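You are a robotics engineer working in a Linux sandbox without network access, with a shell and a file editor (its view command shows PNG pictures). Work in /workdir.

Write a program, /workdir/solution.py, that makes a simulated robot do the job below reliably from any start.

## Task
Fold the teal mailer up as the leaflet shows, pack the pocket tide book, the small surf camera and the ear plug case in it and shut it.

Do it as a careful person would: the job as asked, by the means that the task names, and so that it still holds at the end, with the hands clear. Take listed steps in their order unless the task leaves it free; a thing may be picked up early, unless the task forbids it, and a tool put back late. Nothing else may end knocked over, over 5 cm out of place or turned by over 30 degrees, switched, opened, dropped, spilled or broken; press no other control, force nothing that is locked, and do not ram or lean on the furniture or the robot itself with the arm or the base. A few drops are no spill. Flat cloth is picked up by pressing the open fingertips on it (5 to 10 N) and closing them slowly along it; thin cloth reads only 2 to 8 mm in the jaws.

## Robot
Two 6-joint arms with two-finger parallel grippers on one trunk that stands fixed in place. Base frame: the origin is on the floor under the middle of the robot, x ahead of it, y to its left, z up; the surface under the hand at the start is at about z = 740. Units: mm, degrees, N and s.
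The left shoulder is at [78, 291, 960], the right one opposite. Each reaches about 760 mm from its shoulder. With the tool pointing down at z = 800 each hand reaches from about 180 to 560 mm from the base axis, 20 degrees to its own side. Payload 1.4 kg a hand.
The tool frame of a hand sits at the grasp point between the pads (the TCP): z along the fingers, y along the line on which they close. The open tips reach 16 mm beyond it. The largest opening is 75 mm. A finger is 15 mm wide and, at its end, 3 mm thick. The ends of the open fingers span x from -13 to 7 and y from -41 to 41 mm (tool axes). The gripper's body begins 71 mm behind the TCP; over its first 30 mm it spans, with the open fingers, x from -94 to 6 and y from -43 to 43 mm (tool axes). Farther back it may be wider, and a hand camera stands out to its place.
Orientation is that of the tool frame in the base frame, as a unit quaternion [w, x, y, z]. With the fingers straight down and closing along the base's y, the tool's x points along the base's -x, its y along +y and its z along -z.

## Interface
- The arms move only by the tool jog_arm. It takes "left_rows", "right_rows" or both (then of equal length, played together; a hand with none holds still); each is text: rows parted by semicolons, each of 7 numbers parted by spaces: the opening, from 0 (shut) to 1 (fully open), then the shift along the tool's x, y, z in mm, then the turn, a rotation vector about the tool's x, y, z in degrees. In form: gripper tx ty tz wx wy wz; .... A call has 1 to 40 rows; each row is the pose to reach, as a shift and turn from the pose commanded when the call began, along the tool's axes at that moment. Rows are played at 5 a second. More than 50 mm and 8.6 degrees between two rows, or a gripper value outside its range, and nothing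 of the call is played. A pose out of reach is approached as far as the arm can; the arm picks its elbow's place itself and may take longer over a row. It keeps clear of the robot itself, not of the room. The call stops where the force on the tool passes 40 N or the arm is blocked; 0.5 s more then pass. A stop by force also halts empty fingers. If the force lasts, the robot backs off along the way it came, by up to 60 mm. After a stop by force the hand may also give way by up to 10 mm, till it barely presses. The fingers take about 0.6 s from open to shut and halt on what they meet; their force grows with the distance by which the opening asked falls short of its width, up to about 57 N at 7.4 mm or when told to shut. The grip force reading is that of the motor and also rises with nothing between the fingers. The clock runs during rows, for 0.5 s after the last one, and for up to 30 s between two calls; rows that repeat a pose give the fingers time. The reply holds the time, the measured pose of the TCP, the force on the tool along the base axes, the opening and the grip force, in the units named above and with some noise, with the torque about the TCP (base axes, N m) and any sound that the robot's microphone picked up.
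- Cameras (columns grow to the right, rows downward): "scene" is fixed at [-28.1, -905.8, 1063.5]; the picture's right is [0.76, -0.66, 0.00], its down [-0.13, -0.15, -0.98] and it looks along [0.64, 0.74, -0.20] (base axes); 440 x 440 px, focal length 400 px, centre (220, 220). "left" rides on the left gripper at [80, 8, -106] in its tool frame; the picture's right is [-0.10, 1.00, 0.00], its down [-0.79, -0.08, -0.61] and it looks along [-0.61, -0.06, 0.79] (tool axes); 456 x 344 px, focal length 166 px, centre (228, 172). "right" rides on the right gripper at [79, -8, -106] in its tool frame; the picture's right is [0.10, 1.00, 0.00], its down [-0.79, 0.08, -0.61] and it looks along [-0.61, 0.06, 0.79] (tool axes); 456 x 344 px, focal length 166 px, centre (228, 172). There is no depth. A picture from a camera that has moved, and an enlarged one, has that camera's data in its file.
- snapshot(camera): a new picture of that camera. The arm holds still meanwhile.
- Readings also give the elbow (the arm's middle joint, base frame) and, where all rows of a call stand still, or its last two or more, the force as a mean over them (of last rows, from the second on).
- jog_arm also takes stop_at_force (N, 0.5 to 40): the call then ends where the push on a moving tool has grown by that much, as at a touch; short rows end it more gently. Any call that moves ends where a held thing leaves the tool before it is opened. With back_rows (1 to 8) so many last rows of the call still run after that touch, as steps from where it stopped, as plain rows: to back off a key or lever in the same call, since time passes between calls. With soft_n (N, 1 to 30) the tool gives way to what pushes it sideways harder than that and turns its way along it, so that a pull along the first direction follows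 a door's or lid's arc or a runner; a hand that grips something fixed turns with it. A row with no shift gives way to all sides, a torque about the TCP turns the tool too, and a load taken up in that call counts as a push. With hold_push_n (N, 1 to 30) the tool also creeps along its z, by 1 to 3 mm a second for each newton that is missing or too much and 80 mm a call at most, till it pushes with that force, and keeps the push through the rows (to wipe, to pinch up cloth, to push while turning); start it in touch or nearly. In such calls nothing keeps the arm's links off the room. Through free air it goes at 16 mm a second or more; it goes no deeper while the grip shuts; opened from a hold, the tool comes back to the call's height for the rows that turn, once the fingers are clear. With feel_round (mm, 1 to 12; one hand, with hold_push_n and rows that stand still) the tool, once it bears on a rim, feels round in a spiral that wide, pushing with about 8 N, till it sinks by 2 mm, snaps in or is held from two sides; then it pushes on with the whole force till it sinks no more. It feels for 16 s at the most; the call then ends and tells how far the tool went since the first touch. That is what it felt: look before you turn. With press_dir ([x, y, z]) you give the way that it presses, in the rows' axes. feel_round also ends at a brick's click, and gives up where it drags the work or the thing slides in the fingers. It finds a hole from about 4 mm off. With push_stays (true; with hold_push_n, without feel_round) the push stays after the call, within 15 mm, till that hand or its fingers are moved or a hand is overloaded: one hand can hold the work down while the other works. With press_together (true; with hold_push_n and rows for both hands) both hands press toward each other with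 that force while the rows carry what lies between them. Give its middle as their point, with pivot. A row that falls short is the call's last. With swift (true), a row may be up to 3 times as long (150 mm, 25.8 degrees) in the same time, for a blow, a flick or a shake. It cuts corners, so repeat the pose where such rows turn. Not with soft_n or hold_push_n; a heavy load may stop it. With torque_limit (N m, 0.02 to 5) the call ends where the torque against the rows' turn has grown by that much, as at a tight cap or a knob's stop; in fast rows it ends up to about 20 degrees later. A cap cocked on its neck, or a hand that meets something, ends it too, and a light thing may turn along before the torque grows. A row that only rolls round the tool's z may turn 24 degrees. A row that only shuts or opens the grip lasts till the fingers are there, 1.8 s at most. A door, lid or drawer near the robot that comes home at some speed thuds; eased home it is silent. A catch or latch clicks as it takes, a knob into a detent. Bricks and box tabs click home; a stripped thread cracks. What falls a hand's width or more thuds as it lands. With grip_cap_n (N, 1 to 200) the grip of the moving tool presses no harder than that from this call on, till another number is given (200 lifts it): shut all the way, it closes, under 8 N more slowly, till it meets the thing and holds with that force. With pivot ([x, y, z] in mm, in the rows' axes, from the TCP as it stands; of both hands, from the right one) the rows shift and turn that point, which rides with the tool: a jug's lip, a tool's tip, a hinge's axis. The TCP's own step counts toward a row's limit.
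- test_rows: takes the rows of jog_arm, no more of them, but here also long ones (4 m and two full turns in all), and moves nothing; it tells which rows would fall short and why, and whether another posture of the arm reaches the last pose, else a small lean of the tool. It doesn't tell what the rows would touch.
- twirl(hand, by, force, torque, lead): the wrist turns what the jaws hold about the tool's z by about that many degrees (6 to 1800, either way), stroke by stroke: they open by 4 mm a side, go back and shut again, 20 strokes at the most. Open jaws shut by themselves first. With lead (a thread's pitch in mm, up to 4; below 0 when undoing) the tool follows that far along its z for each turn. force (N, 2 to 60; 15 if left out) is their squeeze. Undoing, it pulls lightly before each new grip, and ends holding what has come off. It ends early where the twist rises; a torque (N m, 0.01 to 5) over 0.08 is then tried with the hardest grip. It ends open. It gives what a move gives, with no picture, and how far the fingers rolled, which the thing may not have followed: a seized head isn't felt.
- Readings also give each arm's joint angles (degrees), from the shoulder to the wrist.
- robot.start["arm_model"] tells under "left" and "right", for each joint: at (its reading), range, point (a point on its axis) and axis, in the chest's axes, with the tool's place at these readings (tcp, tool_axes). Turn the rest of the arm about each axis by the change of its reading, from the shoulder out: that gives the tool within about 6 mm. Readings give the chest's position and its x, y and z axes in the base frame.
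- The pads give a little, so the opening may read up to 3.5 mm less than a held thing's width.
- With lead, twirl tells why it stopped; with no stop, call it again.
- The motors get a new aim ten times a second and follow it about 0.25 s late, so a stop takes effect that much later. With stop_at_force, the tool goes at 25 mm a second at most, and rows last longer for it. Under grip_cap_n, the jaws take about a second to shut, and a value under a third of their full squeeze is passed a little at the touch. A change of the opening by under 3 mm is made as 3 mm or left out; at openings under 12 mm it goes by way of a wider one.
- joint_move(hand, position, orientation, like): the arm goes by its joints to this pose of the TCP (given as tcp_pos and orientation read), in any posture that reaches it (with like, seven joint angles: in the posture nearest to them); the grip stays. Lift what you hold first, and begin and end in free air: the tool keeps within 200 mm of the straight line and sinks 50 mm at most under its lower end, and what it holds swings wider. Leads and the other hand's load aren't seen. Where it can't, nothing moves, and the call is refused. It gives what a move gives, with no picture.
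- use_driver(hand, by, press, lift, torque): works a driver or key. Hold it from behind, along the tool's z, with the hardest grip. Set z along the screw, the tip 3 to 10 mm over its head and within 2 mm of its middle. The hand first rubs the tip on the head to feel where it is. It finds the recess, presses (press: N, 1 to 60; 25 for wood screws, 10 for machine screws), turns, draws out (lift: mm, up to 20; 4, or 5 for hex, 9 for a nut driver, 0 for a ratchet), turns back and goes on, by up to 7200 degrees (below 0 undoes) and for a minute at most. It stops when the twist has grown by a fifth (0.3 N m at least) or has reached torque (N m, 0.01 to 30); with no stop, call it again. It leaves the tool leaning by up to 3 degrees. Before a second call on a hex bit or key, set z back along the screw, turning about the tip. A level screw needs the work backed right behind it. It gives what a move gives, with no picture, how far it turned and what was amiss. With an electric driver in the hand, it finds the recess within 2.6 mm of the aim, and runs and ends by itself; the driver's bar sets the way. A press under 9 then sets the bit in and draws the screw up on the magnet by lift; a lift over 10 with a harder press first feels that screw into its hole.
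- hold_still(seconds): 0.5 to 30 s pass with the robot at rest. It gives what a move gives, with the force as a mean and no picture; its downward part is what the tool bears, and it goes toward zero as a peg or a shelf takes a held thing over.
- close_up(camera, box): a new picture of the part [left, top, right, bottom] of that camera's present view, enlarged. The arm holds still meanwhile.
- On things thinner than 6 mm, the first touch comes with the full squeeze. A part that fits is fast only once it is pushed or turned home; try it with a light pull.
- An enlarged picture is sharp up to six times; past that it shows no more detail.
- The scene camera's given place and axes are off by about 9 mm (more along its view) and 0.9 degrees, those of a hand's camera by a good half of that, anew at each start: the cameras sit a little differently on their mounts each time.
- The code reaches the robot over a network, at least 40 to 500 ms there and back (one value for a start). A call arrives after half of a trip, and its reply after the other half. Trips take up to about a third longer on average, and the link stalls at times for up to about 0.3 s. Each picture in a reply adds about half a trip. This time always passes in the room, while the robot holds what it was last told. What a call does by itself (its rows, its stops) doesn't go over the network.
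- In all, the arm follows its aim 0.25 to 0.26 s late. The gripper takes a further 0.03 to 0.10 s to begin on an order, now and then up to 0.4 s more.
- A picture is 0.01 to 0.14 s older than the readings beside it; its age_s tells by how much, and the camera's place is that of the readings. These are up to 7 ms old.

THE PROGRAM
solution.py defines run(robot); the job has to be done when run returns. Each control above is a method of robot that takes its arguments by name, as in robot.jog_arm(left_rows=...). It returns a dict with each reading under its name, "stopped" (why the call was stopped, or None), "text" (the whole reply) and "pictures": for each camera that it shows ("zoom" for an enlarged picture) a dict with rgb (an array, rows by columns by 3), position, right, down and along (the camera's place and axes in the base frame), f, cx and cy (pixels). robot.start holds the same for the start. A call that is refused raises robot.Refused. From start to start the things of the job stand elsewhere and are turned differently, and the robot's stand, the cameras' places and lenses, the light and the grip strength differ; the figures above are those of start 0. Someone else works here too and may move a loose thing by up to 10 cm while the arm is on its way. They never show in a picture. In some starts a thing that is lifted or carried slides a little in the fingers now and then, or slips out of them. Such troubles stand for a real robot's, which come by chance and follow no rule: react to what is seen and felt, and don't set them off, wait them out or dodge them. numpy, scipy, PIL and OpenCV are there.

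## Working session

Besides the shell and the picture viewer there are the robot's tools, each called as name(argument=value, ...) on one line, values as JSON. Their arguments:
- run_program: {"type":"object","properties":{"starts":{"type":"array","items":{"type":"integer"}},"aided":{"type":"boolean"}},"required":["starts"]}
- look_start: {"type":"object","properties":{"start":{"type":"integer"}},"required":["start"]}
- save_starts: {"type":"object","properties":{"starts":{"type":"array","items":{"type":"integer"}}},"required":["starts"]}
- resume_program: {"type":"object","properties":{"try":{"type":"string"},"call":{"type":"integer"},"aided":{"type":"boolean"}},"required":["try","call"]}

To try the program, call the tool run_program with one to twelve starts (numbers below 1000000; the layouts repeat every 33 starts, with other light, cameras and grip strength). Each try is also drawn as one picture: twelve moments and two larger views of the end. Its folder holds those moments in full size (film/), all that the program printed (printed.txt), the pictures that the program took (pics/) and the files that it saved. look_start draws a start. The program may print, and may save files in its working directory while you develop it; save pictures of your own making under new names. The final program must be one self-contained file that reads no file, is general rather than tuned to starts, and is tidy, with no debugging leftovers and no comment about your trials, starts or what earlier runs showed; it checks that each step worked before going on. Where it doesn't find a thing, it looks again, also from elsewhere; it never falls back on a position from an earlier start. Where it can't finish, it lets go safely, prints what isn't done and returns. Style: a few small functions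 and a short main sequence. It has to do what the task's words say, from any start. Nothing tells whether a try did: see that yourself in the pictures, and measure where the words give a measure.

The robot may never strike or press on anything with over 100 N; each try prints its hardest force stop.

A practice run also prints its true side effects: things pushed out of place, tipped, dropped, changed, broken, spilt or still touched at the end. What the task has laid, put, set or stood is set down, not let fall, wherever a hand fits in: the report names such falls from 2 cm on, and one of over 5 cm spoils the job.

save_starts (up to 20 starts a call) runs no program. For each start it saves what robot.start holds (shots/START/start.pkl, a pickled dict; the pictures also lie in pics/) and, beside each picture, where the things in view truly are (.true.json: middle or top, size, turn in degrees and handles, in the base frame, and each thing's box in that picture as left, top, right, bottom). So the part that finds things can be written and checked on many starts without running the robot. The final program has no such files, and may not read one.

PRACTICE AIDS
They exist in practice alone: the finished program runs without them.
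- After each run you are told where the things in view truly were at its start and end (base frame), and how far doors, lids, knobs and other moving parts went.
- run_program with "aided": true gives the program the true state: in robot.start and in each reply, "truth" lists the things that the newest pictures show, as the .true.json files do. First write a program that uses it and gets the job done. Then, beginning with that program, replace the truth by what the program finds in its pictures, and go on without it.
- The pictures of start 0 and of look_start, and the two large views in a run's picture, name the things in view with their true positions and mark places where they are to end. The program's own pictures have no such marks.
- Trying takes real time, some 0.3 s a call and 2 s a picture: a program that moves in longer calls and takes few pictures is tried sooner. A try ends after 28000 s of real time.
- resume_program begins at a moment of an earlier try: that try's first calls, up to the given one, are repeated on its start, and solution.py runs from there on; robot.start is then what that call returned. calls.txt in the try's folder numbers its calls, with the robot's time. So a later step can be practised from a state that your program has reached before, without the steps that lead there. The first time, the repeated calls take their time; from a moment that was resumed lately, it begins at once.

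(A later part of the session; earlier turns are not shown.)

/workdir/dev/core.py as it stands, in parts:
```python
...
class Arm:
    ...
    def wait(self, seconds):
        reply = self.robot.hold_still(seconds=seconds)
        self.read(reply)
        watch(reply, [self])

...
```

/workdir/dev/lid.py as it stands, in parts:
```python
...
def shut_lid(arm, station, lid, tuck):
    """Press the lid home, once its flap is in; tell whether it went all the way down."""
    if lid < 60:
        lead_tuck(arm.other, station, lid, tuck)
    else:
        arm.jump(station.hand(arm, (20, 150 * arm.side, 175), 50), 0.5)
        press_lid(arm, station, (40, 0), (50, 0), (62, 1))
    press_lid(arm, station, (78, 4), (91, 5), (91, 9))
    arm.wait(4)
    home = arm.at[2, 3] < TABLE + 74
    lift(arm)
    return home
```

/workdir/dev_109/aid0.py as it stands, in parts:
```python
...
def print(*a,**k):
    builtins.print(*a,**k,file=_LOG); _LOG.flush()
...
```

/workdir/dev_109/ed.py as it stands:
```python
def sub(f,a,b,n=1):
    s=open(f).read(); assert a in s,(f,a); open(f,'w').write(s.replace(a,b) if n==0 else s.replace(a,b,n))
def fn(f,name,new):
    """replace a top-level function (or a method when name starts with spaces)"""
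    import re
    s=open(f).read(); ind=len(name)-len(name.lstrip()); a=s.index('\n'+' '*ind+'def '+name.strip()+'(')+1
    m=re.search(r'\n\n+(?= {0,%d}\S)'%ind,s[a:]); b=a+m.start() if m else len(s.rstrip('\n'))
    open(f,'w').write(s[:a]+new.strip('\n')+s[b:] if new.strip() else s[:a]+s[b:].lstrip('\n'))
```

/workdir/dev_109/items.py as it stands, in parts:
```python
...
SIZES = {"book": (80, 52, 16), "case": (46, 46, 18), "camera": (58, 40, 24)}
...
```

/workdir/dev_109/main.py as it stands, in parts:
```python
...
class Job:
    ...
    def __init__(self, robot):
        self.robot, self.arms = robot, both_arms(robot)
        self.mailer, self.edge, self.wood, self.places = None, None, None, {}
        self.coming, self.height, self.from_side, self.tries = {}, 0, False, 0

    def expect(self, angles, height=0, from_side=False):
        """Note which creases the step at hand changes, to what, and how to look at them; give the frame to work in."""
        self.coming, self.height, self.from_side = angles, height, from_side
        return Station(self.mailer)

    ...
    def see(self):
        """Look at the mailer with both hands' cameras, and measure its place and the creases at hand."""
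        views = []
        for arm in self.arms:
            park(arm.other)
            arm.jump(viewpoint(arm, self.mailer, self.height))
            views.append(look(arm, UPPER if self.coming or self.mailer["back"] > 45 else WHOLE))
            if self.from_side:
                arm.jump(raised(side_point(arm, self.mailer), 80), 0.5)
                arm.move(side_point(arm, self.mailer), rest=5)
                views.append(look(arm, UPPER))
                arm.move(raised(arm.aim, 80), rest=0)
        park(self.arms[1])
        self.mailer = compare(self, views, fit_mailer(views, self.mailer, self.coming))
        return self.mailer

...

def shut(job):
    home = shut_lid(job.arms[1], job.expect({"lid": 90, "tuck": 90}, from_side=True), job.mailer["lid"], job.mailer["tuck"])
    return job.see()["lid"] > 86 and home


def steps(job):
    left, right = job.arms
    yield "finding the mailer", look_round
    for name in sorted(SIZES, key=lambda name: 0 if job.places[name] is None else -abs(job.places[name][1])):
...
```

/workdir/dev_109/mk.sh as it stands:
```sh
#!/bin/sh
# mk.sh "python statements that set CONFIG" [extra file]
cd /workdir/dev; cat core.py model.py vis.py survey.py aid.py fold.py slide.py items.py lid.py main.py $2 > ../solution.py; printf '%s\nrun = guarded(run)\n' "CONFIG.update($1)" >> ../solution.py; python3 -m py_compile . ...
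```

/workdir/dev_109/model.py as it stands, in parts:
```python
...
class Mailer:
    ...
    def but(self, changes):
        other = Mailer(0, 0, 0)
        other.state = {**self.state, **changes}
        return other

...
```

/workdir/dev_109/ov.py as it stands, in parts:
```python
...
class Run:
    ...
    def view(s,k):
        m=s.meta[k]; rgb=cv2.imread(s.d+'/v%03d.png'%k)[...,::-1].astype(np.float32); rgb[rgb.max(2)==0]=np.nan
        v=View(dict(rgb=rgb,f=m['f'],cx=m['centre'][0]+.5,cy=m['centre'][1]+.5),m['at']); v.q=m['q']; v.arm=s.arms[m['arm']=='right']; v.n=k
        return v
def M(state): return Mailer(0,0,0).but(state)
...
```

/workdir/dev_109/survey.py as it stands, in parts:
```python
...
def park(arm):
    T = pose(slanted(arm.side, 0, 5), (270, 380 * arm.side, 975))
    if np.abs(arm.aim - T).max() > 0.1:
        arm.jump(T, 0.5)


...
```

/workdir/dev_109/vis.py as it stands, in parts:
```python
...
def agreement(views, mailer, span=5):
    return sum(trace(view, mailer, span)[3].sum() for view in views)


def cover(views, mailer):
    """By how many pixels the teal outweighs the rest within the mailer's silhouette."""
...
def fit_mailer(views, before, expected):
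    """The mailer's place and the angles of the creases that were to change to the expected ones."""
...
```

View /workdir/v/a.png

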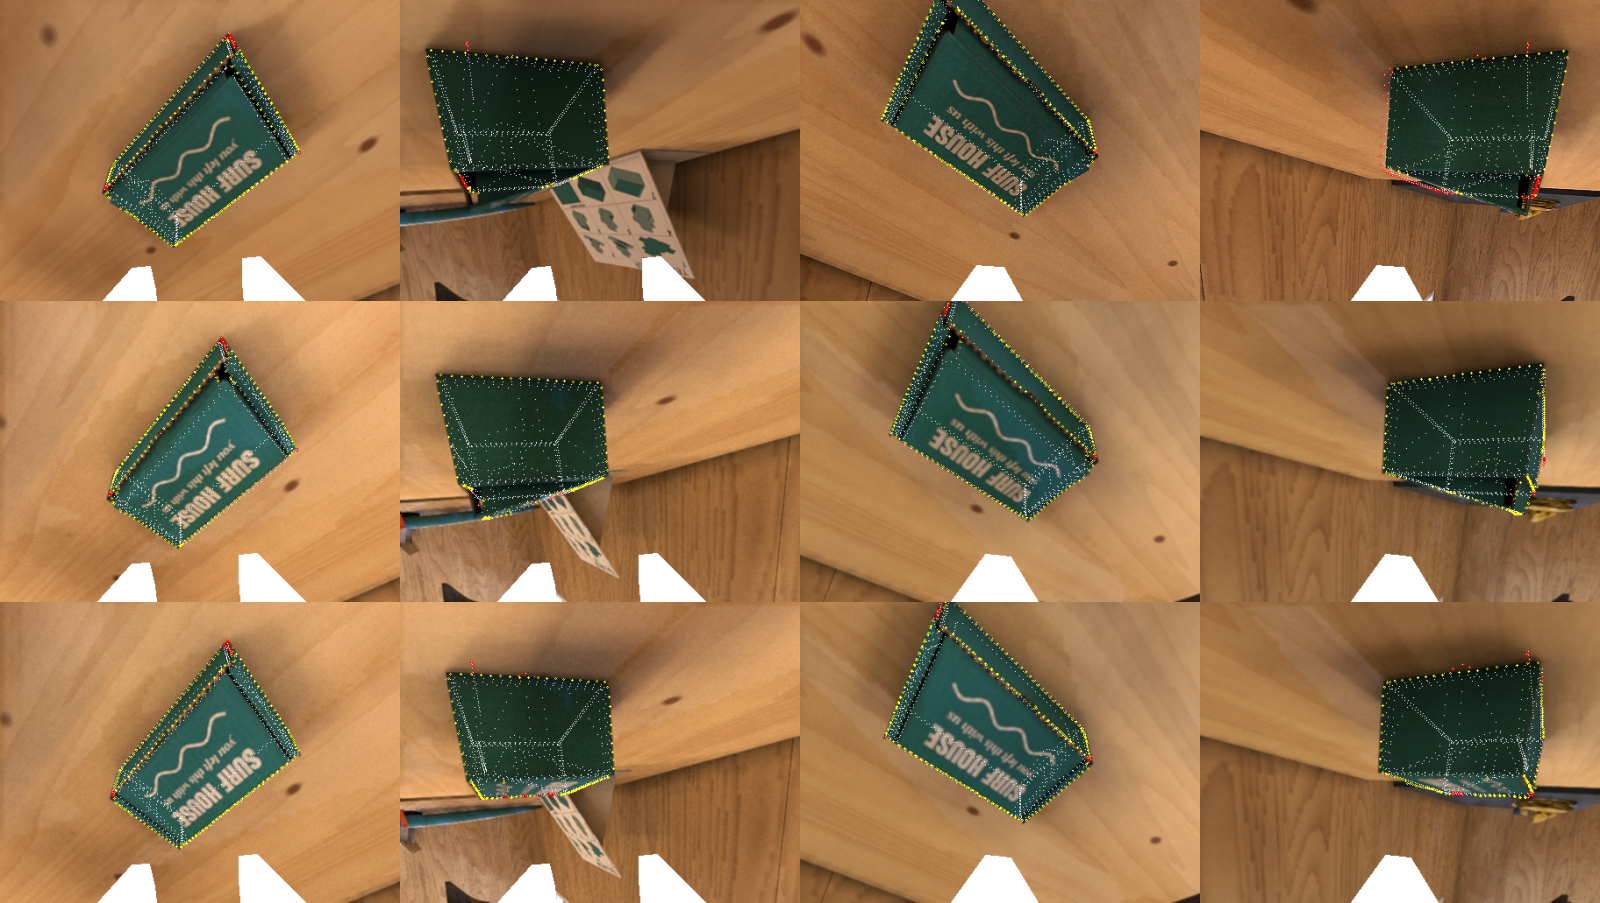

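```bash
cd /workdir/dev; cat > t28.py <<'E'
from ov import *
from multiprocessing import Pool
import glob
def one(a):
    n,i=a; r=Run(n); x=[x for x in r.records if x['kind']=='mailer'][i]
    vs=[r.view(k) for k in x['views']]; g=M(x['guess'])
    f=fit_mailer(vs,M(x['before']),{c:g[c] for c in x['creases']})
    shut=f.but({'lid':90,'tuck':90}); out=[]
    for lid in (82,76,70):
        m=f.but({'lid':lid,'tuck':180-lid})
        out.append('%d: %5d %5d %4d'%(lid,cover(vs[1::2],m)-cover(vs[1::2],shut),cover(vs[::2],m)-cover(vs[::2],shut),agreement(vs,m)-agreement(vs,shut)))
    return '%s %.0f/%.0f '%(n,x['true']['lid'],f['lid'])+' | '.join(out)
jobs=[]
for d in sorted(glob.glob('/workdir/runs/10[5-9]*')+glob.glob('/workdir/runs/11*')):
    n=d.split('/')[-1]
    try: R=[x for x in Run(n).records if x['kind']=='mailer']
    except Exception: continue
    jobs+=[(n,i) for i,x in enumerate(R) if x['true'] and x['true']['lid']>60 and len(x['views'])==4]
print(*Pool(2).map(one,jobs),sep='\n')
E
python3 t28.py
```

```text
105_start11 75/107 82:   826     0    0 | 76:   583     3   13 | 70: -1185  -564  -99
105_start17 76/79 82:   936    10   -7 | 76:  1336    -4   55 | 70:  -110  -573  -95
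105_start17 76/78 82:   757     0   10 | 76:   425  -106   -5 | 70: -1354  -611 -151
105_start17 77/79 82:   806     8    6 | 76:   104  -188  -50 | 70: -1714  -621 -155
105_start17 77/79 82:   746     4    6 | 76:    44  -149  -49 | 70: -1709  -605 -156
105_start17 76/79 82:   768     2   14 | 76:   143  -158  -42 | 70: -1568  -646 -126
105_start20 66/69 82:   899    12  -32 | 76:  1534   256  -30 | 70:  3654   747   79
105_start20 91/107 82: -1455    -9 -138 | 76: -2120  -233 -148 | 70: -3434  -680 -141
105_start6 73/74 82:   632     4   13 | 76:  1195   284   51 | 70:   180    21 -118
105_start6 76/77 82:   737     0   55 | 76:  1125    49   89 | 70:  -586  -323 -105
105_start6 77/80 82:   773     8   27 | 76:  1045  -108  108 | 70:  -376  -589 -115
105_start6 77/80 82:   720     0   35 | 76:   999   -54   49 | 70:  -760  -449 -122
106_start21 91/108 82: -1347    -2 -158 | 76: -1886  -244 -139 | 70: -3317  -690 -215
108_start9 91/106 82:  -995    10  -86 | 76: -1122  -225  -81 | 70: -2401  -623 -193
109_start13 91/106 82:  -902    -8  -50 | 76: -1239  -266  -49 | 70: -2977  -738 -105
109_start23 91/116 82: -1001    -2 -110 | 76: -1362  -198  -94 | 70: -2925  -642 -167
109_start24 91/106 82: -1082     0 -151 | 76: -1591  -223 -135 | 70: -2501  -668 -233
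109_start25 91/104 82:  -215    -4  -82 | 76:  -533  -254 -168 | 70: -2104  -641 -156
109_start26 74/76 82:   690     8   22 | 76:  1295   274  128 | 70:  -354  -208 -105
109_start26 91/107 82: -1165     1 -147 | 76: -1712  -223  -95 | 70: -3247  -644 -143
109_start27 91/106 82:  -997    -6 -113 | 76: -1275  -217 -102 | 70: -2709  -659 -158
109_start28 77/78 82:   927    40  -17 | 76:   757   -60  -13 | 70: -1344  -477 -140
109_start28 90/107 82: -1131    12  -92 | 76: -1720  -171  -36 | 70: -3670  -533 -158
109_start8 91/107 82: -1307     4 -176 | 76: -1989  -230 -142 | 70: -3187  -643 -138
110_start28 76/78 82:  1012    24    0 | 76:  1203   101   49 | 70: -1043  -361 -130
110_start28 90/107 82: -1185     4  -84 | 76: -1918  -216  -78 | 70: -4116  -576 -157
```

```bash
cd /workdir/dev; python3 - <<'E'
from ed import *
sub('lid.py','''    arm.wait(4)
    home =''','''    arm.wait(20)
    home =''')
sub('main.py','''        views = []
        for arm in self.arms:
            park(arm.other)''','''        views = self.views = []
        for arm in self.arms:
            park(arm.other)''')
sub('main.py','''        self.mailer, self.edge, self.wood, self.places = None, None, None, {}
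''','''        self.mailer, self.edge, self.wood, self.places, self.views = None, None, None, dict.fromkeys(SIZES), []
''')
fn('main.py','shut','''
def shut(job):
    """Shut the lid, and see that it stays down once the hands have left it."""
    home = shut_lid(job.arms[1], job.expect({"lid": 90, "tuck": 90}, from_side=True), job.mailer["lid"], job.mailer["tuck"])
    mailer = job.see()
    ajar, down = (cover(job.views, mailer.but({"lid": lid, "tuck": 180 - lid})) for lid in (82, 90))
    return home and mailer["lid"] > 86 and ajar < down + 200
''')
E
./mk.sh ""
```

```text
(no output)
```

run_program(starts=[29,30,31,32,66,67,69,71], aided=true)

```text
start 29: the program ran to its end; ended at 2043 s after 964 calls; force stops 0; side effects: none; picture: runs/111_start29/film.png
truly, at the start (base frame, mm): teal mailer middle [320.0, 195.0, 741.0], turned 46.0 degrees; pocket tide book middle [513.0, 449.0, 748.0], turned 33.0 degrees; teal mailer inside top [318.0, 198.0, 743.0], turned 46.0 degrees; small surf camera middle [305.0, -157.0, 752.0], turned 69.0 degrees; ear plug case middle [332.0, 451.0, 749.0], turned 63.0 degrees; teal mailer right lid wing middle [270.0, 387.0, 741.0], turned to 0.0 degrees (shut 90.0, open 0.0); teal mailer left front ear middle [304.0, 57.0, 741.0], turned to -0.0 degrees (shut 90.0, open 0.0); teal mailer left wall top middle [211.0, 82.0, 741.0], turned to 0.0 degrees (shut 90.0, open 0.0); teal mailer left inner wall middle [187.0, 57.0, 741.0], turned to 0.0 degrees (shut 90.0, open 0.0); teal mailer right back ear middle [337.0, 334.0, 741.0], turned to 0.0 degrees (shut 90.0, open 0.0); teal mailer left outer wall middle [235.0, 107.0, 741.0], turned to -0.0 degrees (shut 90.0, open 0.0); teal mailer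 lid middle [198.0, 313.0, 741.0], turned to -0.0 degrees (shut 90.0, open 0.0); teal mailer tuck flap middle [141.0, 368.0, 741.0], turned to -0.0 degrees (shut 90.0, open 0.0); teal mailer back wall middle [259.0, 255.0, 741.0], turned to -0.0 degrees (shut 90.0, open 0.0); teal mailer front wall middle [382.0, 136.0, 741.0], turned to 0.0 degrees (shut 90.0, open 0.0); teal mailer right outer wall middle [406.0, 283.0, 741.0], turned to -0.0 degrees (shut 90.0, open 0.0)
truly, at the end (base frame, mm): teal mailer middle [438.0, 114.0, 741.0], turned -85.0 degrees; teal mailer inside top [442.0, 114.0, 743.0], turned -85.0 degrees; small surf camera middle [413.0, 140.0, 755.0], turned 95.0 degrees; teal mailer left wall top middle [430.0, 201.0, 805.0], turned to 88.6 degrees (shut 90.0, open 0.0); teal mailer left front ear middle [400.0, 199.0, 772.0], turned to 89.5 degrees (shut 90.0, open 0.0); teal mailer left outer wall middle [430.0, 205.0, 773.0], turned to 89.6 degrees (shut 90.0, open 0.0); teal mailer left inner wall middle [431.0, 197.0, 774.0], turned to 90.8 degrees (shut 90.0, open 0.0); teal mailer left back ear middle [460.0, 203.0, 771.0], turned to 89.5 degrees (shut 90.0, open 0.0); teal mailer front wall middle [383.0, 109.0, 773.0], turned to 89.3 degrees (shut 90.0, open 0.0); teal mailer tuck flap middle [386.0, 110.0, 772.0], turned to 88.3 degrees (shut 90.0, open 0.0); teal mailer lid middle [438.0, 114.0, 802.0], turned to 91.3 degrees (shut 90.0, open 0.0); leaflet middle [662.0, -266.0, 873.0], turned -115.0 degrees; teal mailer back wall middle [491.0, 118.0, 773.0], turned to 91.1 degrees (shut 90.0, open 0.0)
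truly, parts that move: teal mailer right lid wing turns from 90 (shut) to 0 (open) degrees: 0 at the start, -0.9 to 150 on the way, 89 at the end; teal mailer left front ear turns from 90 (shut) to 0 (open) degrees: -0 at the start, -9.3 to 159.3 on the way, 89.5 at the end; teal mailer left wall top turns from 90 (shut) to 0 (open) degrees: 0 at the start, -0.1 to 95.8 on the way, 88.6 at the end; teal mailer left inner wall turns from 90 (shut) to 0 (open) degrees: 0 at the start, -0.1 to 111.2 on the way, 90.8 at the end; teal mailer right back ear turns from 90 (shut) to 0 (open) degrees: 0 at the start, -48.9 to 158.7 on the way, 89.5 at the end; teal mailer left outer wall turns from 90 (shut) to 0 (open) degrees: -0 at the start, -0 to 90.7 on the way, 89.6 at the end; teal mailer lid turns from 90 (shut) to 0 (open) degrees: -0 at the start, -10.2 to 91.4 on the way, 91.3 at the end; teal mailer tuck flap turns from 90 (shut) to 0 (open) degrees: -0 at the start, -2.3 to 139.6 on the way, 88.3 at the end

start 30: the program ran to its end; ended at 1400 s after 781 calls; force stops 0; side effects: none; picture: runs/111_start30/film.png
truly, at the start (base frame, mm): teal mailer middle [483.0, 96.0, 741.0], turned 152.0 degrees; pocket tide book middle [563.0, 404.0, 748.0], turned -107.0 degrees; teal mailer inside top [481.0, 93.0, 743.0], turned 152.0 degrees; small surf camera middle [270.0, -205.0, 752.0], turned 107.0 degrees; ear plug case middle [572.0, 274.0, 749.0], turned -31.0 degrees; teal mailer right lid wing middle [313.0, -6.0, 741.0], turned to 0.0 degrees (shut 90.0, open 0.0); teal mailer right front ear middle [424.0, 223.0, 741.0], turned to -0.0 degrees (shut 90.0, open 0.0); teal mailer tuck flap middle [366.0, -124.0, 741.0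], turned to -0.0 degrees (shut 90.0, open 0.0); teal mailer lid middle [404.0, -54.0, 741.0], turned to -0.0 degrees (shut 90.0, open 0.0); teal mailer right inner wall middle [314.0, 186.0, 741.0], turned to 0.0 degrees (shut 90.0, open 0.0); teal mailer right back ear middle [345.0, 74.0, 741.0], turned to 0.0 degrees (shut 90.0, open 0.0); teal mailer right wall top middle [344.0, 170.0, 741.0], turned to 0.0 degrees (shut 90.0, open 0.0); teal mailer right outer wall middle [375.0, 154.0, 741.0], turned to -0.0 degrees (shut 90.0, open 0.0); teal mailer back wall middle [443.0, 21.0, 741.0], turned to -0.0 degrees (shut 90.0, open 0.0); teal mailer left lid wing middle [495.0, -102.0, 741.0], turned to 0.0 degrees (shut 90.0, open 0.0); teal mailer front wall middle [523.0, 172.0, 741.0], turned to 0.0 degrees (shut 90.0, open 0.0)
truly, at the end (base frame, mm): teal mailer middle [446.0, 105.0, 741.0], turned -87.0 degrees; pocket tide book middle [355.0, 558.0, 748.0], turned -179.0 degrees; teal mailer inside top [450.0, 105.0, 743.0], turned -87.0 degrees; small surf camera middle [360.0, -333.0, 752.0], turned 91.0 degrees; ear plug case middle [452.0, 560.0, 749.0], turned -117.0 degrees; teal mailer left inner wall middle [439.0, 260.0, 790.0], turned to 56.1 degrees (shut 90.0, open 0.0); teal mailer left wall top middle [439.0, 260.0, 757.0], turned to 26.2 degrees (shut 90.0, open 0.0); teal mailer left front ear middle [408.0, 195.0, 774.0], turned to 79.1 degrees (shut 90.0, open 0.0); teal mailer left lid wing middle [515.0, 211.0, 855.0], turned to -1.3 degrees (shut 90.0, open 0.0); teal mailer left outer wall middle [440.0, 226.0, 748.0], turned to 12.3 degrees (shut 90.0, open 0.0); teal mailer left back ear middle [477.0, 195.0, 775.0], turned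 to 87.5 degrees (shut 90.0, open 0.0); teal mailer front wall middle [389.0, 102.0, 772.0], turned to 83.5 degrees (shut 90.0, open 0.0); teal mailer tuck flap middle [533.0, 109.0, 934.0], turned to -1.0 degrees (shut 90.0, open 0.0); teal mailer lid middle [519.0, 108.0, 855.0], turned to -0.3 degrees (shut 90.0, open 0.0); teal mailer right inner wall middle [454.0, -70.0, 796.0], turned to -1.2 degrees (shut 90.0, open 0.0); teal mailer back wall middle [505.0, 107.0, 773.0], turned to 80.6 degrees (shut 90.0, open 0.0)
truly, parts that move: teal mailer right lid wing turns from 90 (shut) to 0 (open) degrees: 0 at the start, 0 to 24.9 on the way, 24.7 at the end; teal mailer right front ear turns from 90 (shut) to 0 (open) degrees: -0 at the start, -6.9 to 154.8 on the way, 90.9 at the end; teal mailer tuck flap turns from 90 (shut) to 0 (open) degrees: -0 at the start, -1.4 to 3.6 on the way, -1 at the end; teal mailer lid turns from 90 (shut) to 0 (open) degrees: -0 at the start, -9.8 to 11.4 on the way, -0.3 at the end; teal mailer right inner wall turns from 90 (shut) to 0 (open) degrees: 0 at the start, -2.2 to 7 on the way, -1.2 at the end; teal mailer right back ear turns from 90 (shut) to 0 (open) degrees: 0 at the start, -54.1 to 153.5 on the way, 90.3 at the end; teal mailer right wall top turns from 90 (shut) to 0 (open) degrees: 0 at the start, -2.3 to 7.7 on the way, -1.2 at the end; teal mailer right outer wall turns from 90 (shut) to 0 (open) degrees: -0 at the start, -0 to 88 on the way, 33.8 at the end
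Not done: folding the left inner wall, and the steps after it.

start 31: the program ran to its end; ended at 1697 s after 975 calls; force stops 1, the hardest at 40 N; side effects: none; picture: runs/111_start31/film.png
truly, at the start (base frame, mm): teal mailer middle [493.0, -45.0, 741.0], turned 3.0 degrees; pocket tide book middle [390.0, 302.0, 748.0], turned -81.0 degrees; teal mailer inside top [493.0, -41.0, 743.0], turned 3.0 degrees; small surf camera middle [265.0, -260.0, 752.0], turned 109.0 degrees; ear plug case middle [297.0, 187.0, 749.0], turned -124.0 degrees; teal mailer left front ear middle [387.0, -135.0, 741.0], turned to -0.0 degrees (shut 90.0, open 0.0); teal mailer left inner wall middle [302.0, -55.0, 741.0], turned to 0.0 degrees (shut 90.0, open 0.0); teal mailer left wall top middle [336.0, -53.0, 741.0], turned to 0.0 degrees (shut 90.0, open 0.0); teal mailer left lid wing middle [382.0, 119.0, 741.0], turned to 0.0 degrees (shut 90.0, open 0.0); teal mailer left outer wall middle [371.0, -51.0, 741.0], turned to -0.0 degrees (shut 90.0, open 0.0); teal mailer left back ear middle [378.0, 33.0, 741.0], turned to 0.0 degrees (shut 90.0, open 0.0); teal mailer front wall middle [498.0, -130.0, 741.0], turned to 0.0 degrees (shut 90.0, open 0.0); teal mailer lid middle [484.0, 124.0, 741.0], turned to -0.0 degrees (shut 90.0, open 0.0); teal mailer tuck flap middle [480.0, 205.0, 741.0], turned to -0.0 degrees (shut 90.0, open 0.0); teal mailer back wall middle [489.0, 41.0, 741.0], turned to -0.0 degrees (shut 90.0, open 0.0); teal mailer right lid wing middle [587.0, 130.0, 741.0], turned to 0.0 degrees (shut 90.0, open 0.0)
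truly, at the end (base frame, mm): teal mailer middle [452.0, 109.0, 741.0], turned -91.0 degrees; teal mailer inside top [456.0, 109.0, 743.0], turned -91.0 degrees; small surf camera middle [432.0, 132.0, 755.0], turned -92.0 degrees; teal mailer left wall top middle [454.0, 196.0, 805.0], turned to 74.7 degrees (shut 90.0, open 0.0); teal mailer left front ear middle [423.0, 197.0, 772.0], turned to 89.5 degrees (shut 90.0, open 0.0); teal mailer left outer wall middle [454.0, 200.0, 773.0], turned to 89.8 degrees (shut 90.0, open 0.0); teal mailer left inner wall middle [454.0, 192.0, 775.0], turned to 104.5 degrees (shut 90.0, open 0.0); teal mailer left back ear middle [483.0, 195.0, 771.0], turned to 89.5 degrees (shut 90.0, open 0.0); teal mailer front wall middle [397.0, 110.0, 773.0], turned to 89.3 degrees (shut 90.0, open 0.0); teal mailer tuck flap middle [400.0, 110.0, 772.0], turned to 88.3 degrees (shut 90.0, open 0.0); teal mailer lid middle [452.0, 109.0, 802.0], turned to 91.3 degrees (shut 90.0, open 0.0); teal mailer back wall middle [505.0, 107.0, 773.0], turned to 91.1 degrees (shut 90.0, open 0.0); teal mailer right wall top middle [449.0, 21.0, 805.0], turned to 90.3 degrees (shut 90.0, open 0.0); teal mailer right lid wing middle [451.0, 31.0, 779.0], turned to 95.8 degrees (shut 90.0, open 0.0); teal mailer right front ear middle [419.0, 22.0, 772.0], turned to 89.5 degrees (shut 90.0, open 0.0); teal mailer right inner wall middle [450.0, 25.0, 774.0], turned to 89.0 degrees (shut 90.0, open 0.0)
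truly, parts that move: teal mailer left front ear turns from 90 (shut) to 0 (open) degrees: -0 at the start, -8.4 to 154.4 on the way, 89.5 at the end; teal mailer left inner wall turns from 90 (shut) to 0 (open) degrees: 0 at the start, 0 to 119.1 on the way, 104.5 at the end; teal mailer left wall top turns from 90 (shut) to 0 (open) degrees: 0 at the start, 0 to 80.3 on the way, 74.7 at the end; teal mailer left lid wing turns from 90 (shut) to 0 (open) degrees: 0 at the start, 0 to 169.8 on the way, 101 at the end; teal mailer left outer wall turns from 90 (shut) to 0 (open) degrees: -0 at the start, -0 to 91 on the way, 89.8 at the end; teal mailer left back ear turns from 90 (shut) to 0 (open) degrees: 0 at the start, -49.5 to 162.5 on the way, 89.5 at the end; teal mailer front wall turns from 90 (shut) to 0 (open) degrees: 0 at the start, -0.1 to 140.6 on the way, 89.3 at the end; teal mailer lid turns from 90 (shut) to 0 (open) degrees: -0 at the start, -7.9 to 91.4 on the way, 91.3 at the end

start 32: the program ran to its end; ended at 1328 s after 795 calls; force stops 0; side effects: none; picture: runs/111_start32/film.png
truly, at the start (base frame, mm): teal mailer middle [414.0, -1.0, 741.0], turned -32.0 degrees; pocket tide book middle [373.0, 451.0, 748.0], turned 151.0 degrees; teal mailer inside top [416.0, 2.0, 743.0], turned -32.0 degrees; small surf camera middle [406.0, -365.0, 752.0], turned -10.0 degrees; ear plug case middle [350.0, 275.0, 749.0], turned 128.0 degrees; teal mailer left lid wing middle [416.0, 197.0, 741.0], turned to 0.0 degrees (shut 90.0, open 0.0); teal mailer left back ear middle [363.0, 129.0, 741.0], turned to 0.0 degrees (shut 90.0, open 0.0); teal mailer left inner wall middle [251.0, 100.0, 741.0], turned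 to 0.0 degrees (shut 90.0, open 0.0); teal mailer left wall top middle [280.0, 82.0, 741.0], turned to -0.0 degrees (shut 90.0, open 0.0); teal mailer left outer wall middle [310.0, 63.0, 741.0], turned to -0.0 degrees (shut 90.0, open 0.0); teal mailer lid middle [503.0, 143.0, 741.0], turned to -0.0 degrees (shut 90.0, open 0.0); teal mailer back wall middle [459.0, 72.0, 741.0], turned to -0.0 degrees (shut 90.0, open 0.0); teal mailer tuck flap middle [545.0, 211.0, 741.0], turned to -0.0 degrees (shut 90.0, open 0.0); teal mailer left front ear middle [275.0, -14.0, 741.0], turned to -0.0 degrees (shut 90.0, open 0.0); teal mailer right lid wing middle [590.0, 89.0, 741.0], turned to 0.0 degrees (shut 90.0, open 0.0); teal mailer front wall middle [369.0, -73.0, 741.0], turned to 0.0 degrees (shut 90.0, open 0.0)
truly, at the end (base frame, mm): teal mailer middle [447.0, 106.0, 741.0], turned -89.0 degrees; teal mailer inside top [451.0, 106.0, 743.0], turned -89.0 degrees; small surf camera middle [427.0, 128.0, 755.0], turned 90.0 degrees; teal mailer left wall top middle [446.0, 194.0, 805.0], turned to 89.8 degrees (shut 90.0, open 0.0); teal mailer left front ear middle [415.0, 193.0, 772.0], turned to 89.5 degrees (shut 90.0, open 0.0); teal mailer left outer wall middle [446.0, 197.0, 773.0], turned to 89.6 degrees (shut 90.0, open 0.0); teal mailer left inner wall middle [446.0, 190.0, 774.0], turned to 89.6 degrees (shut 90.0, open 0.0); teal mailer left back ear middle [475.0, 194.0, 771.0], turned to 89.5 degrees (shut 90.0, open 0.0); teal mailer front wall middle [393.0, 105.0, 773.0], turned to 89.2 degrees (shut 90.0, open 0.0); teal mailer tuck flap middle [396.0, 105.0, 772.0], turned to 88.2 degrees (shut 90.0, open 0.0); teal mailer lid middle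 [447.0, 106.0, 802.0], turned to 91.4 degrees (shut 90.0, open 0.0); teal mailer back wall middle [500.0, 107.0, 773.0], turned to 91.2 degrees (shut 90.0, open 0.0); teal mailer right wall top middle [448.0, 18.0, 805.0], turned to 90.1 degrees (shut 90.0, open 0.0); teal mailer right lid wing middle [449.0, 28.0, 779.0], turned to 93.2 degrees (shut 90.0, open 0.0); teal mailer right front ear middle [418.0, 18.0, 772.0], turned to 89.5 degrees (shut 90.0, open 0.0)
truly, parts that move: teal mailer left lid wing turns from 90 (shut) to 0 (open) degrees: 0 at the start, 0 to 162.3 on the way, 95.7 at the end; teal mailer left back ear turns from 90 (shut) to 0 (open) degrees: 0 at the start, -45.9 to 158.5 on the way, 89.5 at the end; teal mailer left inner wall turns from 90 (shut) to 0 (open) degrees: 0 at the start, 0 to 110.2 on the way, 89.6 at the end; teal mailer left wall top turns from 90 (shut) to 0 (open) degrees: -0 at the start, -0 to 98.3 on the way, 89.8 at the end; teal mailer left outer wall turns from 90 (shut) to 0 (open) degrees: -0 at the start, -0 to 90.5 on the way, 89.6 at the end; teal mailer lid turns from 90 (shut) to 0 (open) degrees: -0 at the start, -9.4 to 91.4 on the way, 91.4 at the end; teal mailer back wall turns from 90 (shut) to 0 (open) degrees: -0 at the start, -0 to 151.4 on the way, 91.2 at the end; teal mailer tuck flap turns from 90 (shut) to 0 (open) degrees: -0 at the start, -0.3 to 138.8 on the way, 88.2 at the end

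start 66: the program ran to its end; ended at 1440 s after 847 calls; force stops 0; side effects: none; picture: runs/111_start66/film.png
truly, at the start (base frame, mm): teal mailer middle [510.0, -36.0, 741.0], turned 142.0 degrees; pocket tide book middle [487.0, 432.0, 748.0], turned -22.0 degrees; teal mailer inside top [507.0, -39.0, 743.0], turned 142.0 degrees; small surf camera middle [601.0, -335.0, 752.0], turned -12.0 degrees; ear plug case middle [439.0, 225.0, 749.0], turned 54.0 degrees; teal mailer right lid wing middle [324.0, -106.0, 741.0], turned to 0.0 degrees (shut 90.0, open 0.0); teal mailer right inner wall middle [359.0, 82.0, 741.0], turned to 0.0 degrees (shut 90.0, open 0.0); teal mailer lid middle [405.0, -170.0, 741.0], turned to -0.0 degrees (shut 90.0, open 0.0); teal mailer tuck flap middle [356.0, -233.0, 741.0], turned to -0.0 degrees (shut 90.0, open 0.0); teal mailer right back ear middle [370.0, -34.0, 741.0], turned to 0.0 degrees (shut 90.0, open 0.0); teal mailer right wall top middle [386.0, 61.0, 741.0], turned to -0.0 degrees (shut 90.0, open 0.0); teal mailer right front ear middle [474.0, 99.0, 741.0], turned to -0.0 degrees (shut 90.0, open 0.0); teal mailer right outer wall middle [413.0, 39.0, 741.0], turned to -0.0 degrees (shut 90.0, open 0.0); teal mailer back wall middle [457.0, -104.0, 741.0], turned to -0.0 degrees (shut 90.0, open 0.0); teal mailer left lid wing middle [486.0, -233.0, 741.0], turned to 0.0 degrees (shut 90.0, open 0.0); teal mailer left back ear middle [546.0, -171.0, 741.0], turned to 0.0 degrees (shut 90.0, open 0.0)
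truly, at the end (base frame, mm): teal mailer middle [458.0, 89.0, 741.0], turned -93.0 degrees; teal mailer inside top [462.0, 88.0, 743.0], turned -93.0 degrees; small surf camera middle [438.0, 111.0, 755.0], turned 88.0 degrees; teal mailer left wall top middle [464.0, 176.0, 805.0], turned to 84.7 degrees (shut 90.0, open 0.0); teal mailer left front ear middle [433.0, 178.0, 772.0], turned to 89.5 degrees (shut 90.0, open 0.0); teal mailer left outer wall middle [464.0, 179.0, 773.0], turned to 89.6 degrees (shut 90.0, open 0.0); teal mailer left inner wall middle [463.0, 172.0, 774.0], turned to 94.7 degrees (shut 90.0, open 0.0); teal mailer left back ear middle [493.0, 174.0, 771.0], turned to 89.5 degrees (shut 90.0, open 0.0); teal mailer front wall middle [404.0, 92.0, 773.0], turned to 89.3 degrees (shut 90.0, open 0.0); teal mailer tuck flap middle [407.0, 92.0, 772.0], turned to 88.4 degrees (shut 90.0, open 0.0); teal mailer lid middle [459.0, 89.0, 802.0], turned to 91.2 degrees (shut 90.0, open 0.0); teal mailer back wall middle [512.0, 85.0, 773.0], turned to 91.1 degrees (shut 90.0, open 0.0)
truly, parts that move: teal mailer right lid wing turns from 90 (shut) to 0 (open) degrees: 0 at the start, -0.3 to 157.3 on the way, 93.2 at the end; teal mailer right inner wall turns from 90 (shut) to 0 (open) degrees: 0 at the start, 0 to 108.7 on the way, 90.9 at the end; teal mailer lid turns from 90 (shut) to 0 (open) degrees: -0 at the start, -6.2 to 91.4 on the way, 91.2 at the end; teal mailer tuck flap turns from 90 (shut) to 0 (open) degrees: -0 at the start, -0.3 to 144.7 on the way, 88.4 at the end; teal mailer right back ear turns from 90 (shut) to 0 (open) degrees: 0 at the start, -36.6 to 150.1 on the way, 89.5 at the end; teal mailer right wall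 top turns from 90 (shut) to 0 (open) degrees: -0 at the start, -0.1 to 99.6 on the way, 88.5 at the end; teal mailer right front ear turns from 90 (shut) to 0 (open) degrees: -0 at the start, -11.1 to 155.5 on the way, 89.5 at the end; teal mailer right outer wall turns from 90 (shut) to 0 (open) degrees: -0 at the start, -0 to 90.4 on the way, 89.6 at the end

start 67: the program ran to its end; ended at 1716 s after 1032 calls; force stops 0; side effects: none; picture: runs/111_start67/film.png
truly, at the start (base frame, mm): teal mailer middle [453.0, 200.0, 741.0], turned -178.0 degrees; pocket tide book middle [563.0, 454.0, 748.0], turned 177.0 degrees; teal mailer inside top [453.0, 196.0, 743.0], turned -178.0 degrees; small surf camera middle [338.0, -148.0, 752.0], turned -45.0 degrees; ear plug case middle [305.0, 400.0, 749.0], turned 51.0 degrees; teal mailer right lid wing middle [357.0, 27.0, 741.0], turned to 0.0 degrees (shut 90.0, open 0.0); teal mailer right back ear middle [345.0, 112.0, 741.0], turned to 0.0 degrees (shut 90.0, open 0.0); teal mailer right inner wall middle [262.0, 193.0, 741.0], turned to 0.0 degrees (shut 90.0, open 0.0); teal mailer right wall top middle [296.0, 195.0, 741.0], turned to 0.0 degrees (shut 90.0, open 0.0); teal mailer right outer wall middle [331.0, 196.0, 741.0], turned to -0.0 degrees (shut 90.0, open 0.0); teal mailer lid middle [459.0, 31.0, 741.0], turned to -0.0 degrees (shut 90.0, open 0.0); teal mailer right front ear middle [339.0, 280.0, 741.0], turned to -0.0 degrees (shut 90.0, open 0.0); teal mailer tuck flap middle [462.0, -49.0, 741.0], turned to -0.0 degrees (shut 90.0, open 0.0); teal mailer back wall middle [456.0, 115.0, 741.0], turned to -0.0 degrees (shut 90.0, open 0.0); teal mailer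 front wall middle [450.0, 286.0, 741.0], turned to 0.0 degrees (shut 90.0, open 0.0); teal mailer left lid wing middle [562.0, 35.0, 741.0], turned to 0.0 degrees (shut 90.0, open 0.0)
truly, at the end (base frame, mm): teal mailer middle [274.0, -9.0, 741.0], turned -164.0 degrees; pocket tide book middle [262.0, -3.0, 751.0], turned 112.0 degrees; teal mailer inside top [275.0, -13.0, 743.0], turned -164.0 degrees; small surf camera middle [278.0, -368.0, 752.0], turned -93.0 degrees; ear plug case middle [324.0, 16.0, 752.0], turned -105.0 degrees; teal mailer tuck flap middle [290.0, -64.0, 937.0], turned to 0.7 degrees (shut 90.0, open 0.0); teal mailer right lid wing middle [190.0, -90.0, 857.0], turned to 0.0 degrees (shut 90.0, open 0.0); teal mailer lid middle [289.0, -63.0, 857.0], turned to -1.4 degrees (shut 90.0, open 0.0); teal mailer back wall middle [289.0, -61.0, 773.0], turned to 89.9 degrees (shut 90.0, open 0.0); teal mailer left lid wing middle [388.0, -35.0, 857.0], turned to -0.5 degrees (shut 90.0, open 0.0); teal mailer front wall middle [259.0, 43.0, 773.0], turned to 89.5 degrees (shut 90.0, open 0.0); teal mailer left wall top middle [359.0, 14.0, 805.0], turned to 86.8 degrees (shut 90.0, open 0.0); teal mailer right outer wall middle [186.0, -34.0, 773.0], turned to 89.6 degrees (shut 90.0, open 0.0); teal mailer left outer wall middle [362.0, 15.0, 773.0], turned to 89.6 degrees (shut 90.0, open 0.0); teal mailer left inner wall middle [355.0, 13.0, 774.0], turned to 92.5 degrees (shut 90.0, open 0.0)
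truly, parts that move: teal mailer right lid wing turns from 90 (shut) to 0 (open) degrees: 0 at the start, -0.2 to 1.4 on the way, 0 at the end; teal mailer right back ear turns from 90 (shut) to 0 (open) degrees: 0 at the start, -35.5 to 151.8 on the way, 89.5 at the end; teal mailer right inner wall turns from 90 (shut) to 0 (open) degrees: 0 at the start, 0 to 110.2 on the way, 93.1 at the end; teal mailer right wall top turns from 90 (shut) to 0 (open) degrees: 0 at the start, 0 to 98.6 on the way, 86.3 at the end; teal mailer right outer wall turns from 90 (shut) to 0 (open) degrees: -0 at the start, -0 to 90.4 on the way, 89.6 at the end; teal mailer lid turns from 90 (shut) to 0 (open) degrees: -0 at the start, -5.1 to 12.3 on the way, -1.4 at the end; teal mailer right front ear turns from 90 (shut) to 0 (open) degrees: -0 at the start, -27.6 to 151 on the way, 89.5 at the end; teal mailer tuck flap turns from 90 (shut) to 0 (open) degrees: -0 at the start, -0.7 to 3.9 on the way, 0.7 at the end
Not done: packing the camera, and the steps after it.

start 69: the program ran to its end; ended at 1700 s after 961 calls; force stops 1, the hardest at 40 N; side effects: none; picture: runs/111_start69/film.png
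truly, at the start (base frame, mm): teal mailer middle [395.0, 125.0, 741.0], turned -108.0 degrees; pocket tide book middle [588.0, 416.0, 748.0], turned 66.0 degrees; teal mailer inside top [399.0, 124.0, 743.0], turned -108.0 degrees; small surf camera middle [556.0, -96.0, 752.0], turned 126.0 degrees; ear plug case middle [589.0, 275.0, 749.0], turned -17.0 degrees; teal mailer left front ear middle [348.0, 257.0, 741.0], turned to -0.0 degrees (shut 90.0, open 0.0); teal mailer right inner wall middle [337.0, -57.0, 741.0], turned to 0.0 degrees (shut 90.0, open 0.0); teal mailer right wall top middle [347.0, -25.0, 741.0], turned to 0.0 degrees (shut 90.0, open 0.0); teal mailer right front ear middle [281.0, 45.0, 741.0], turned to -0.0 degrees (shut 90.0, open 0.0); teal mailer right outer wall middle [358.0, 9.0, 741.0], turned to -0.0 degrees (shut 90.0, open 0.0); teal mailer left outer wall middle [432.0, 242.0, 741.0], turned to -0.0 degrees (shut 90.0, open 0.0); teal mailer left wall top middle [442.0, 275.0, 741.0], turned to 0.0 degrees (shut 90.0, open 0.0); teal mailer left inner wall middle [453.0, 308.0, 741.0], turned to 0.0 degrees (shut 90.0, open 0.0); teal mailer front wall middle [314.0, 151.0, 741.0], turned to 0.0 degrees (shut 90.0, open 0.0); teal mailer right back ear middle [441.0, -6.0, 741.0], turned to 0.0 degrees (shut 90.0, open 0.0); teal mailer left back ear middle [509.0, 206.0, 741.0], turned to 0.0 degrees (shut 90.0, open 0.0)
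truly, at the end (base frame, mm): teal mailer middle [444.0, 86.0, 741.0], turned -92.0 degrees; pocket tide book middle [448.0, 44.0, 751.0], turned 1.0 degrees; teal mailer inside top [448.0, 86.0, 743.0], turned -92.0 degrees; small surf camera middle [425.0, 114.0, 755.0], turned 88.0 degrees; ear plug case middle [468.0, 115.0, 752.0], turned -48.0 degrees; teal mailer left wall top middle [447.0, 174.0, 805.0], turned to 88.3 degrees (shut 90.0, open 0.0); teal mailer left lid wing middle [502.0, 187.0, 857.0], turned to 0.7 degrees (shut 90.0, open 0.0); teal mailer left front ear middle [416.0, 175.0, 772.0], turned to 89.5 degrees (shut 90.0, open 0.0); teal mailer left outer wall middle [447.0, 177.0, 773.0], turned to 89.6 degrees (shut 90.0, open 0.0); teal mailer left inner wall middle [446.0, 170.0, 774.0], turned to 91.1 degrees (shut 90.0, open 0.0); teal mailer left back ear middle [477.0, 173.0, 772.0], turned to 89.5 degrees (shut 90.0, open 0.0); teal mailer tuck flap middle [477.0, 85.0, 924.0], turned to 59.3 degrees (shut 90.0, open 0.0); teal mailer front wall middle [389.0, 88.0, 773.0], turned to 89.1 degrees (shut 90.0, open 0.0); teal mailer lid middle [499.0, 85.0, 857.0], turned to -1.1 degrees (shut 90.0, open 0.0); teal mailer back wall middle [498.0, 85.0, 773.0], turned to 89.6 degrees (shut 90.0, open 0.0); teal mailer right lid wing middle [496.0, -18.0, 857.0], turned to 0.3 degrees (shut 90.0, open 0.0)
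truly, parts that move: teal mailer left front ear turns from 90 (shut) to 0 (open) degrees: -0 at the start, -11.4 to 152.4 on the way, 89.5 at the end; teal mailer right inner wall turns from 90 (shut) to 0 (open) degrees: 0 at the start, -0.1 to 105.5 on the way, 89 at the end; teal mailer right wall top turns from 90 (shut) to 0 (open) degrees: 0 at the start, -0.1 to 99.4 on the way, 90.4 at the end; teal mailer right front ear turns from 90 (shut) to 0 (open) degrees: -0 at the start, -11.4 to 155 on the way, 89.5 at the end; teal mailer right outer wall turns from 90 (shut) to 0 (open) degrees: -0 at the start, -0 to 90.4 on the way, 89.6 at the end; teal mailer left outer wall turns from 90 (shut) to 0 (open) degrees: -0 at the start, -0 to 90.5 on the way, 89.6 at the end; teal mailer left wall top turns from 90 (shut) to 0 (open) degrees: 0 at the start, 0 to 97.8 on the way, 88.3 at the end; teal mailer left inner wall turns from 90 (shut) to 0 (open) degrees: 0 at the start, -0.1 to 111.1 on the way, 91.1 at the end
Not done: folding the tuck flap, and the steps after it.

start 71: the program ran to its end; ended at 1889 s after 956 calls; force stops 0; side effects: none; picture: runs/111_start71/film.png
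truly, at the start (base frame, mm): teal mailer middle [333.0, 43.0, 741.0], turned 44.0 degrees; pocket tide book middle [524.0, 318.0, 748.0], turned -80.0 degrees; teal mailer inside top [330.0, 46.0, 743.0], turned 44.0 degrees; small surf camera middle [343.0, -202.0, 752.0], turned -120.0 degrees; ear plug case middle [499.0, 466.0, 749.0], turned -45.0 degrees; teal mailer left outer wall middle [245.0, -42.0, 741.0], turned to -0.0 degrees (shut 90.0, open 0.0); teal mailer left wall top middle [220.0, -66.0, 741.0], turned to 0.0 degrees (shut 90.0, open 0.0); teal mailer left front ear middle [312.0, -94.0, 741.0], turned to -0.0 degrees (shut 90.0, open 0.0); teal mailer right lid wing middle [289.0, 237.0, 741.0], turned to 0.0 degrees (shut 90.0, open 0.0); teal mailer left inner wall middle [196.0, -90.0, 741.0], turned to 0.0 degrees (shut 90.0, open 0.0); teal mailer left back ear middle [195.0, 26.0, 741.0], turned to 0.0 degrees (shut 90.0, open 0.0); teal mailer right back ear middle [355.0, 181.0, 741.0], turned to 0.0 degrees (shut 90.0, open 0.0); teal mailer front wall middle [393.0, -18.0, 741.0], turned to 0.0 degrees (shut 90.0, open 0.0); teal mailer back wall middle [274.0, 105.0, 741.0], turned to -0.0 degrees (shut 90.0, open 0.0); teal mailer lid middle [215.0, 165.0, 741.0], turned to -0.0 degrees (shut 90.0, open 0.0); teal mailer right inner wall middle [471.0, 177.0, 741.0], turned to 0.0 degrees (shut 90.0, open 0.0)
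truly, at the end (base frame, mm): teal mailer middle [442.0, 103.0, 741.0], turned -93.0 degrees; teal mailer inside top [446.0, 102.0, 743.0], turned -93.0 degrees; small surf camera middle [415.0, 130.0, 755.0], turned -93.0 degrees; teal mailer left wall top middle [446.0, 190.0, 805.0], turned to 88.3 degrees (shut 90.0, open 0.0); teal mailer left front ear middle [416.0, 192.0, 772.0], turned to 89.5 degrees (shut 90.0, open 0.0); teal mailer left outer wall middle [447.0, 193.0, 773.0], turned to 89.6 degrees (shut 90.0, open 0.0); teal mailer left inner wall middle [446.0, 186.0, 774.0], turned to 91.0 degrees (shut 90.0, open 0.0); teal mailer left back ear middle [476.0, 189.0, 771.0], turned to 89.5 degrees (shut 90.0, open 0.0); teal mailer front wall middle [388.0, 105.0, 773.0], turned to 89.3 degrees (shut 90.0, open 0.0); teal mailer tuck flap middle [391.0, 105.0, 772.0], turned to 88.3 degrees (shut 90.0, open 0.0); teal mailer lid middle [443.0, 103.0, 802.0], turned to 91.3 degrees (shut 90.0, open 0.0); teal mailer back wall middle [496.0, 100.0, 773.0], turned to 91.1 degrees (shut 90.0, open 0.0); leaflet middle [666.0, -300.0, 873.0], turned -110.0 degrees; teal mailer right wall top middle [438.0, 15.0, 804.0], turned to 90.7 degrees (shut 90.0, open 0.0); teal mailer right front ear middle [408.0, 16.0, 772.0], turned to 89.5 degrees (shut 90.0, open 0.0); teal mailer right lid wing middle [440.0, 25.0, 779.0], turned to 94.6 degrees (shut 90.0, open 0.0)
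truly, parts that move: teal mailer left outer wall turns from 90 (shut) to 0 (open) degrees: -0 at the start, -0 to 90.6 on the way, 89.6 at the end; teal mailer left wall top turns from 90 (shut) to 0 (open) degrees: 0 at the start, 0 to 94.9 on the way, 88.3 at the end; teal mailer left front ear turns from 90 (shut) to 0 (open) degrees: -0 at the start, -13.5 to 149.8 on the way, 89.5 at the end; teal mailer right lid wing turns from 90 (shut) to 0 (open) degrees: 0 at the start, -1.2 to 160.4 on the way, 94.6 at the end; teal mailer left inner wall turns from 90 (shut) to 0 (open) degrees: 0 at the start, -0.1 to 111.3 on the way, 91 at the end; teal mailer left back ear turns from 90 (shut) to 0 (open) degrees: 0 at the start, -49.8 to 170.2 on the way, 89.5 at the end; teal mailer right back ear turns from 90 (shut) to 0 (open) degrees: 0 at the start, -49.8 to 167.3 on the way, 89.5 at the end; teal mailer front wall turns from 90 (shut) to 0 (open) degrees: 0 at the start, 0 to 141.5 on the way, 89.3 at the end
```

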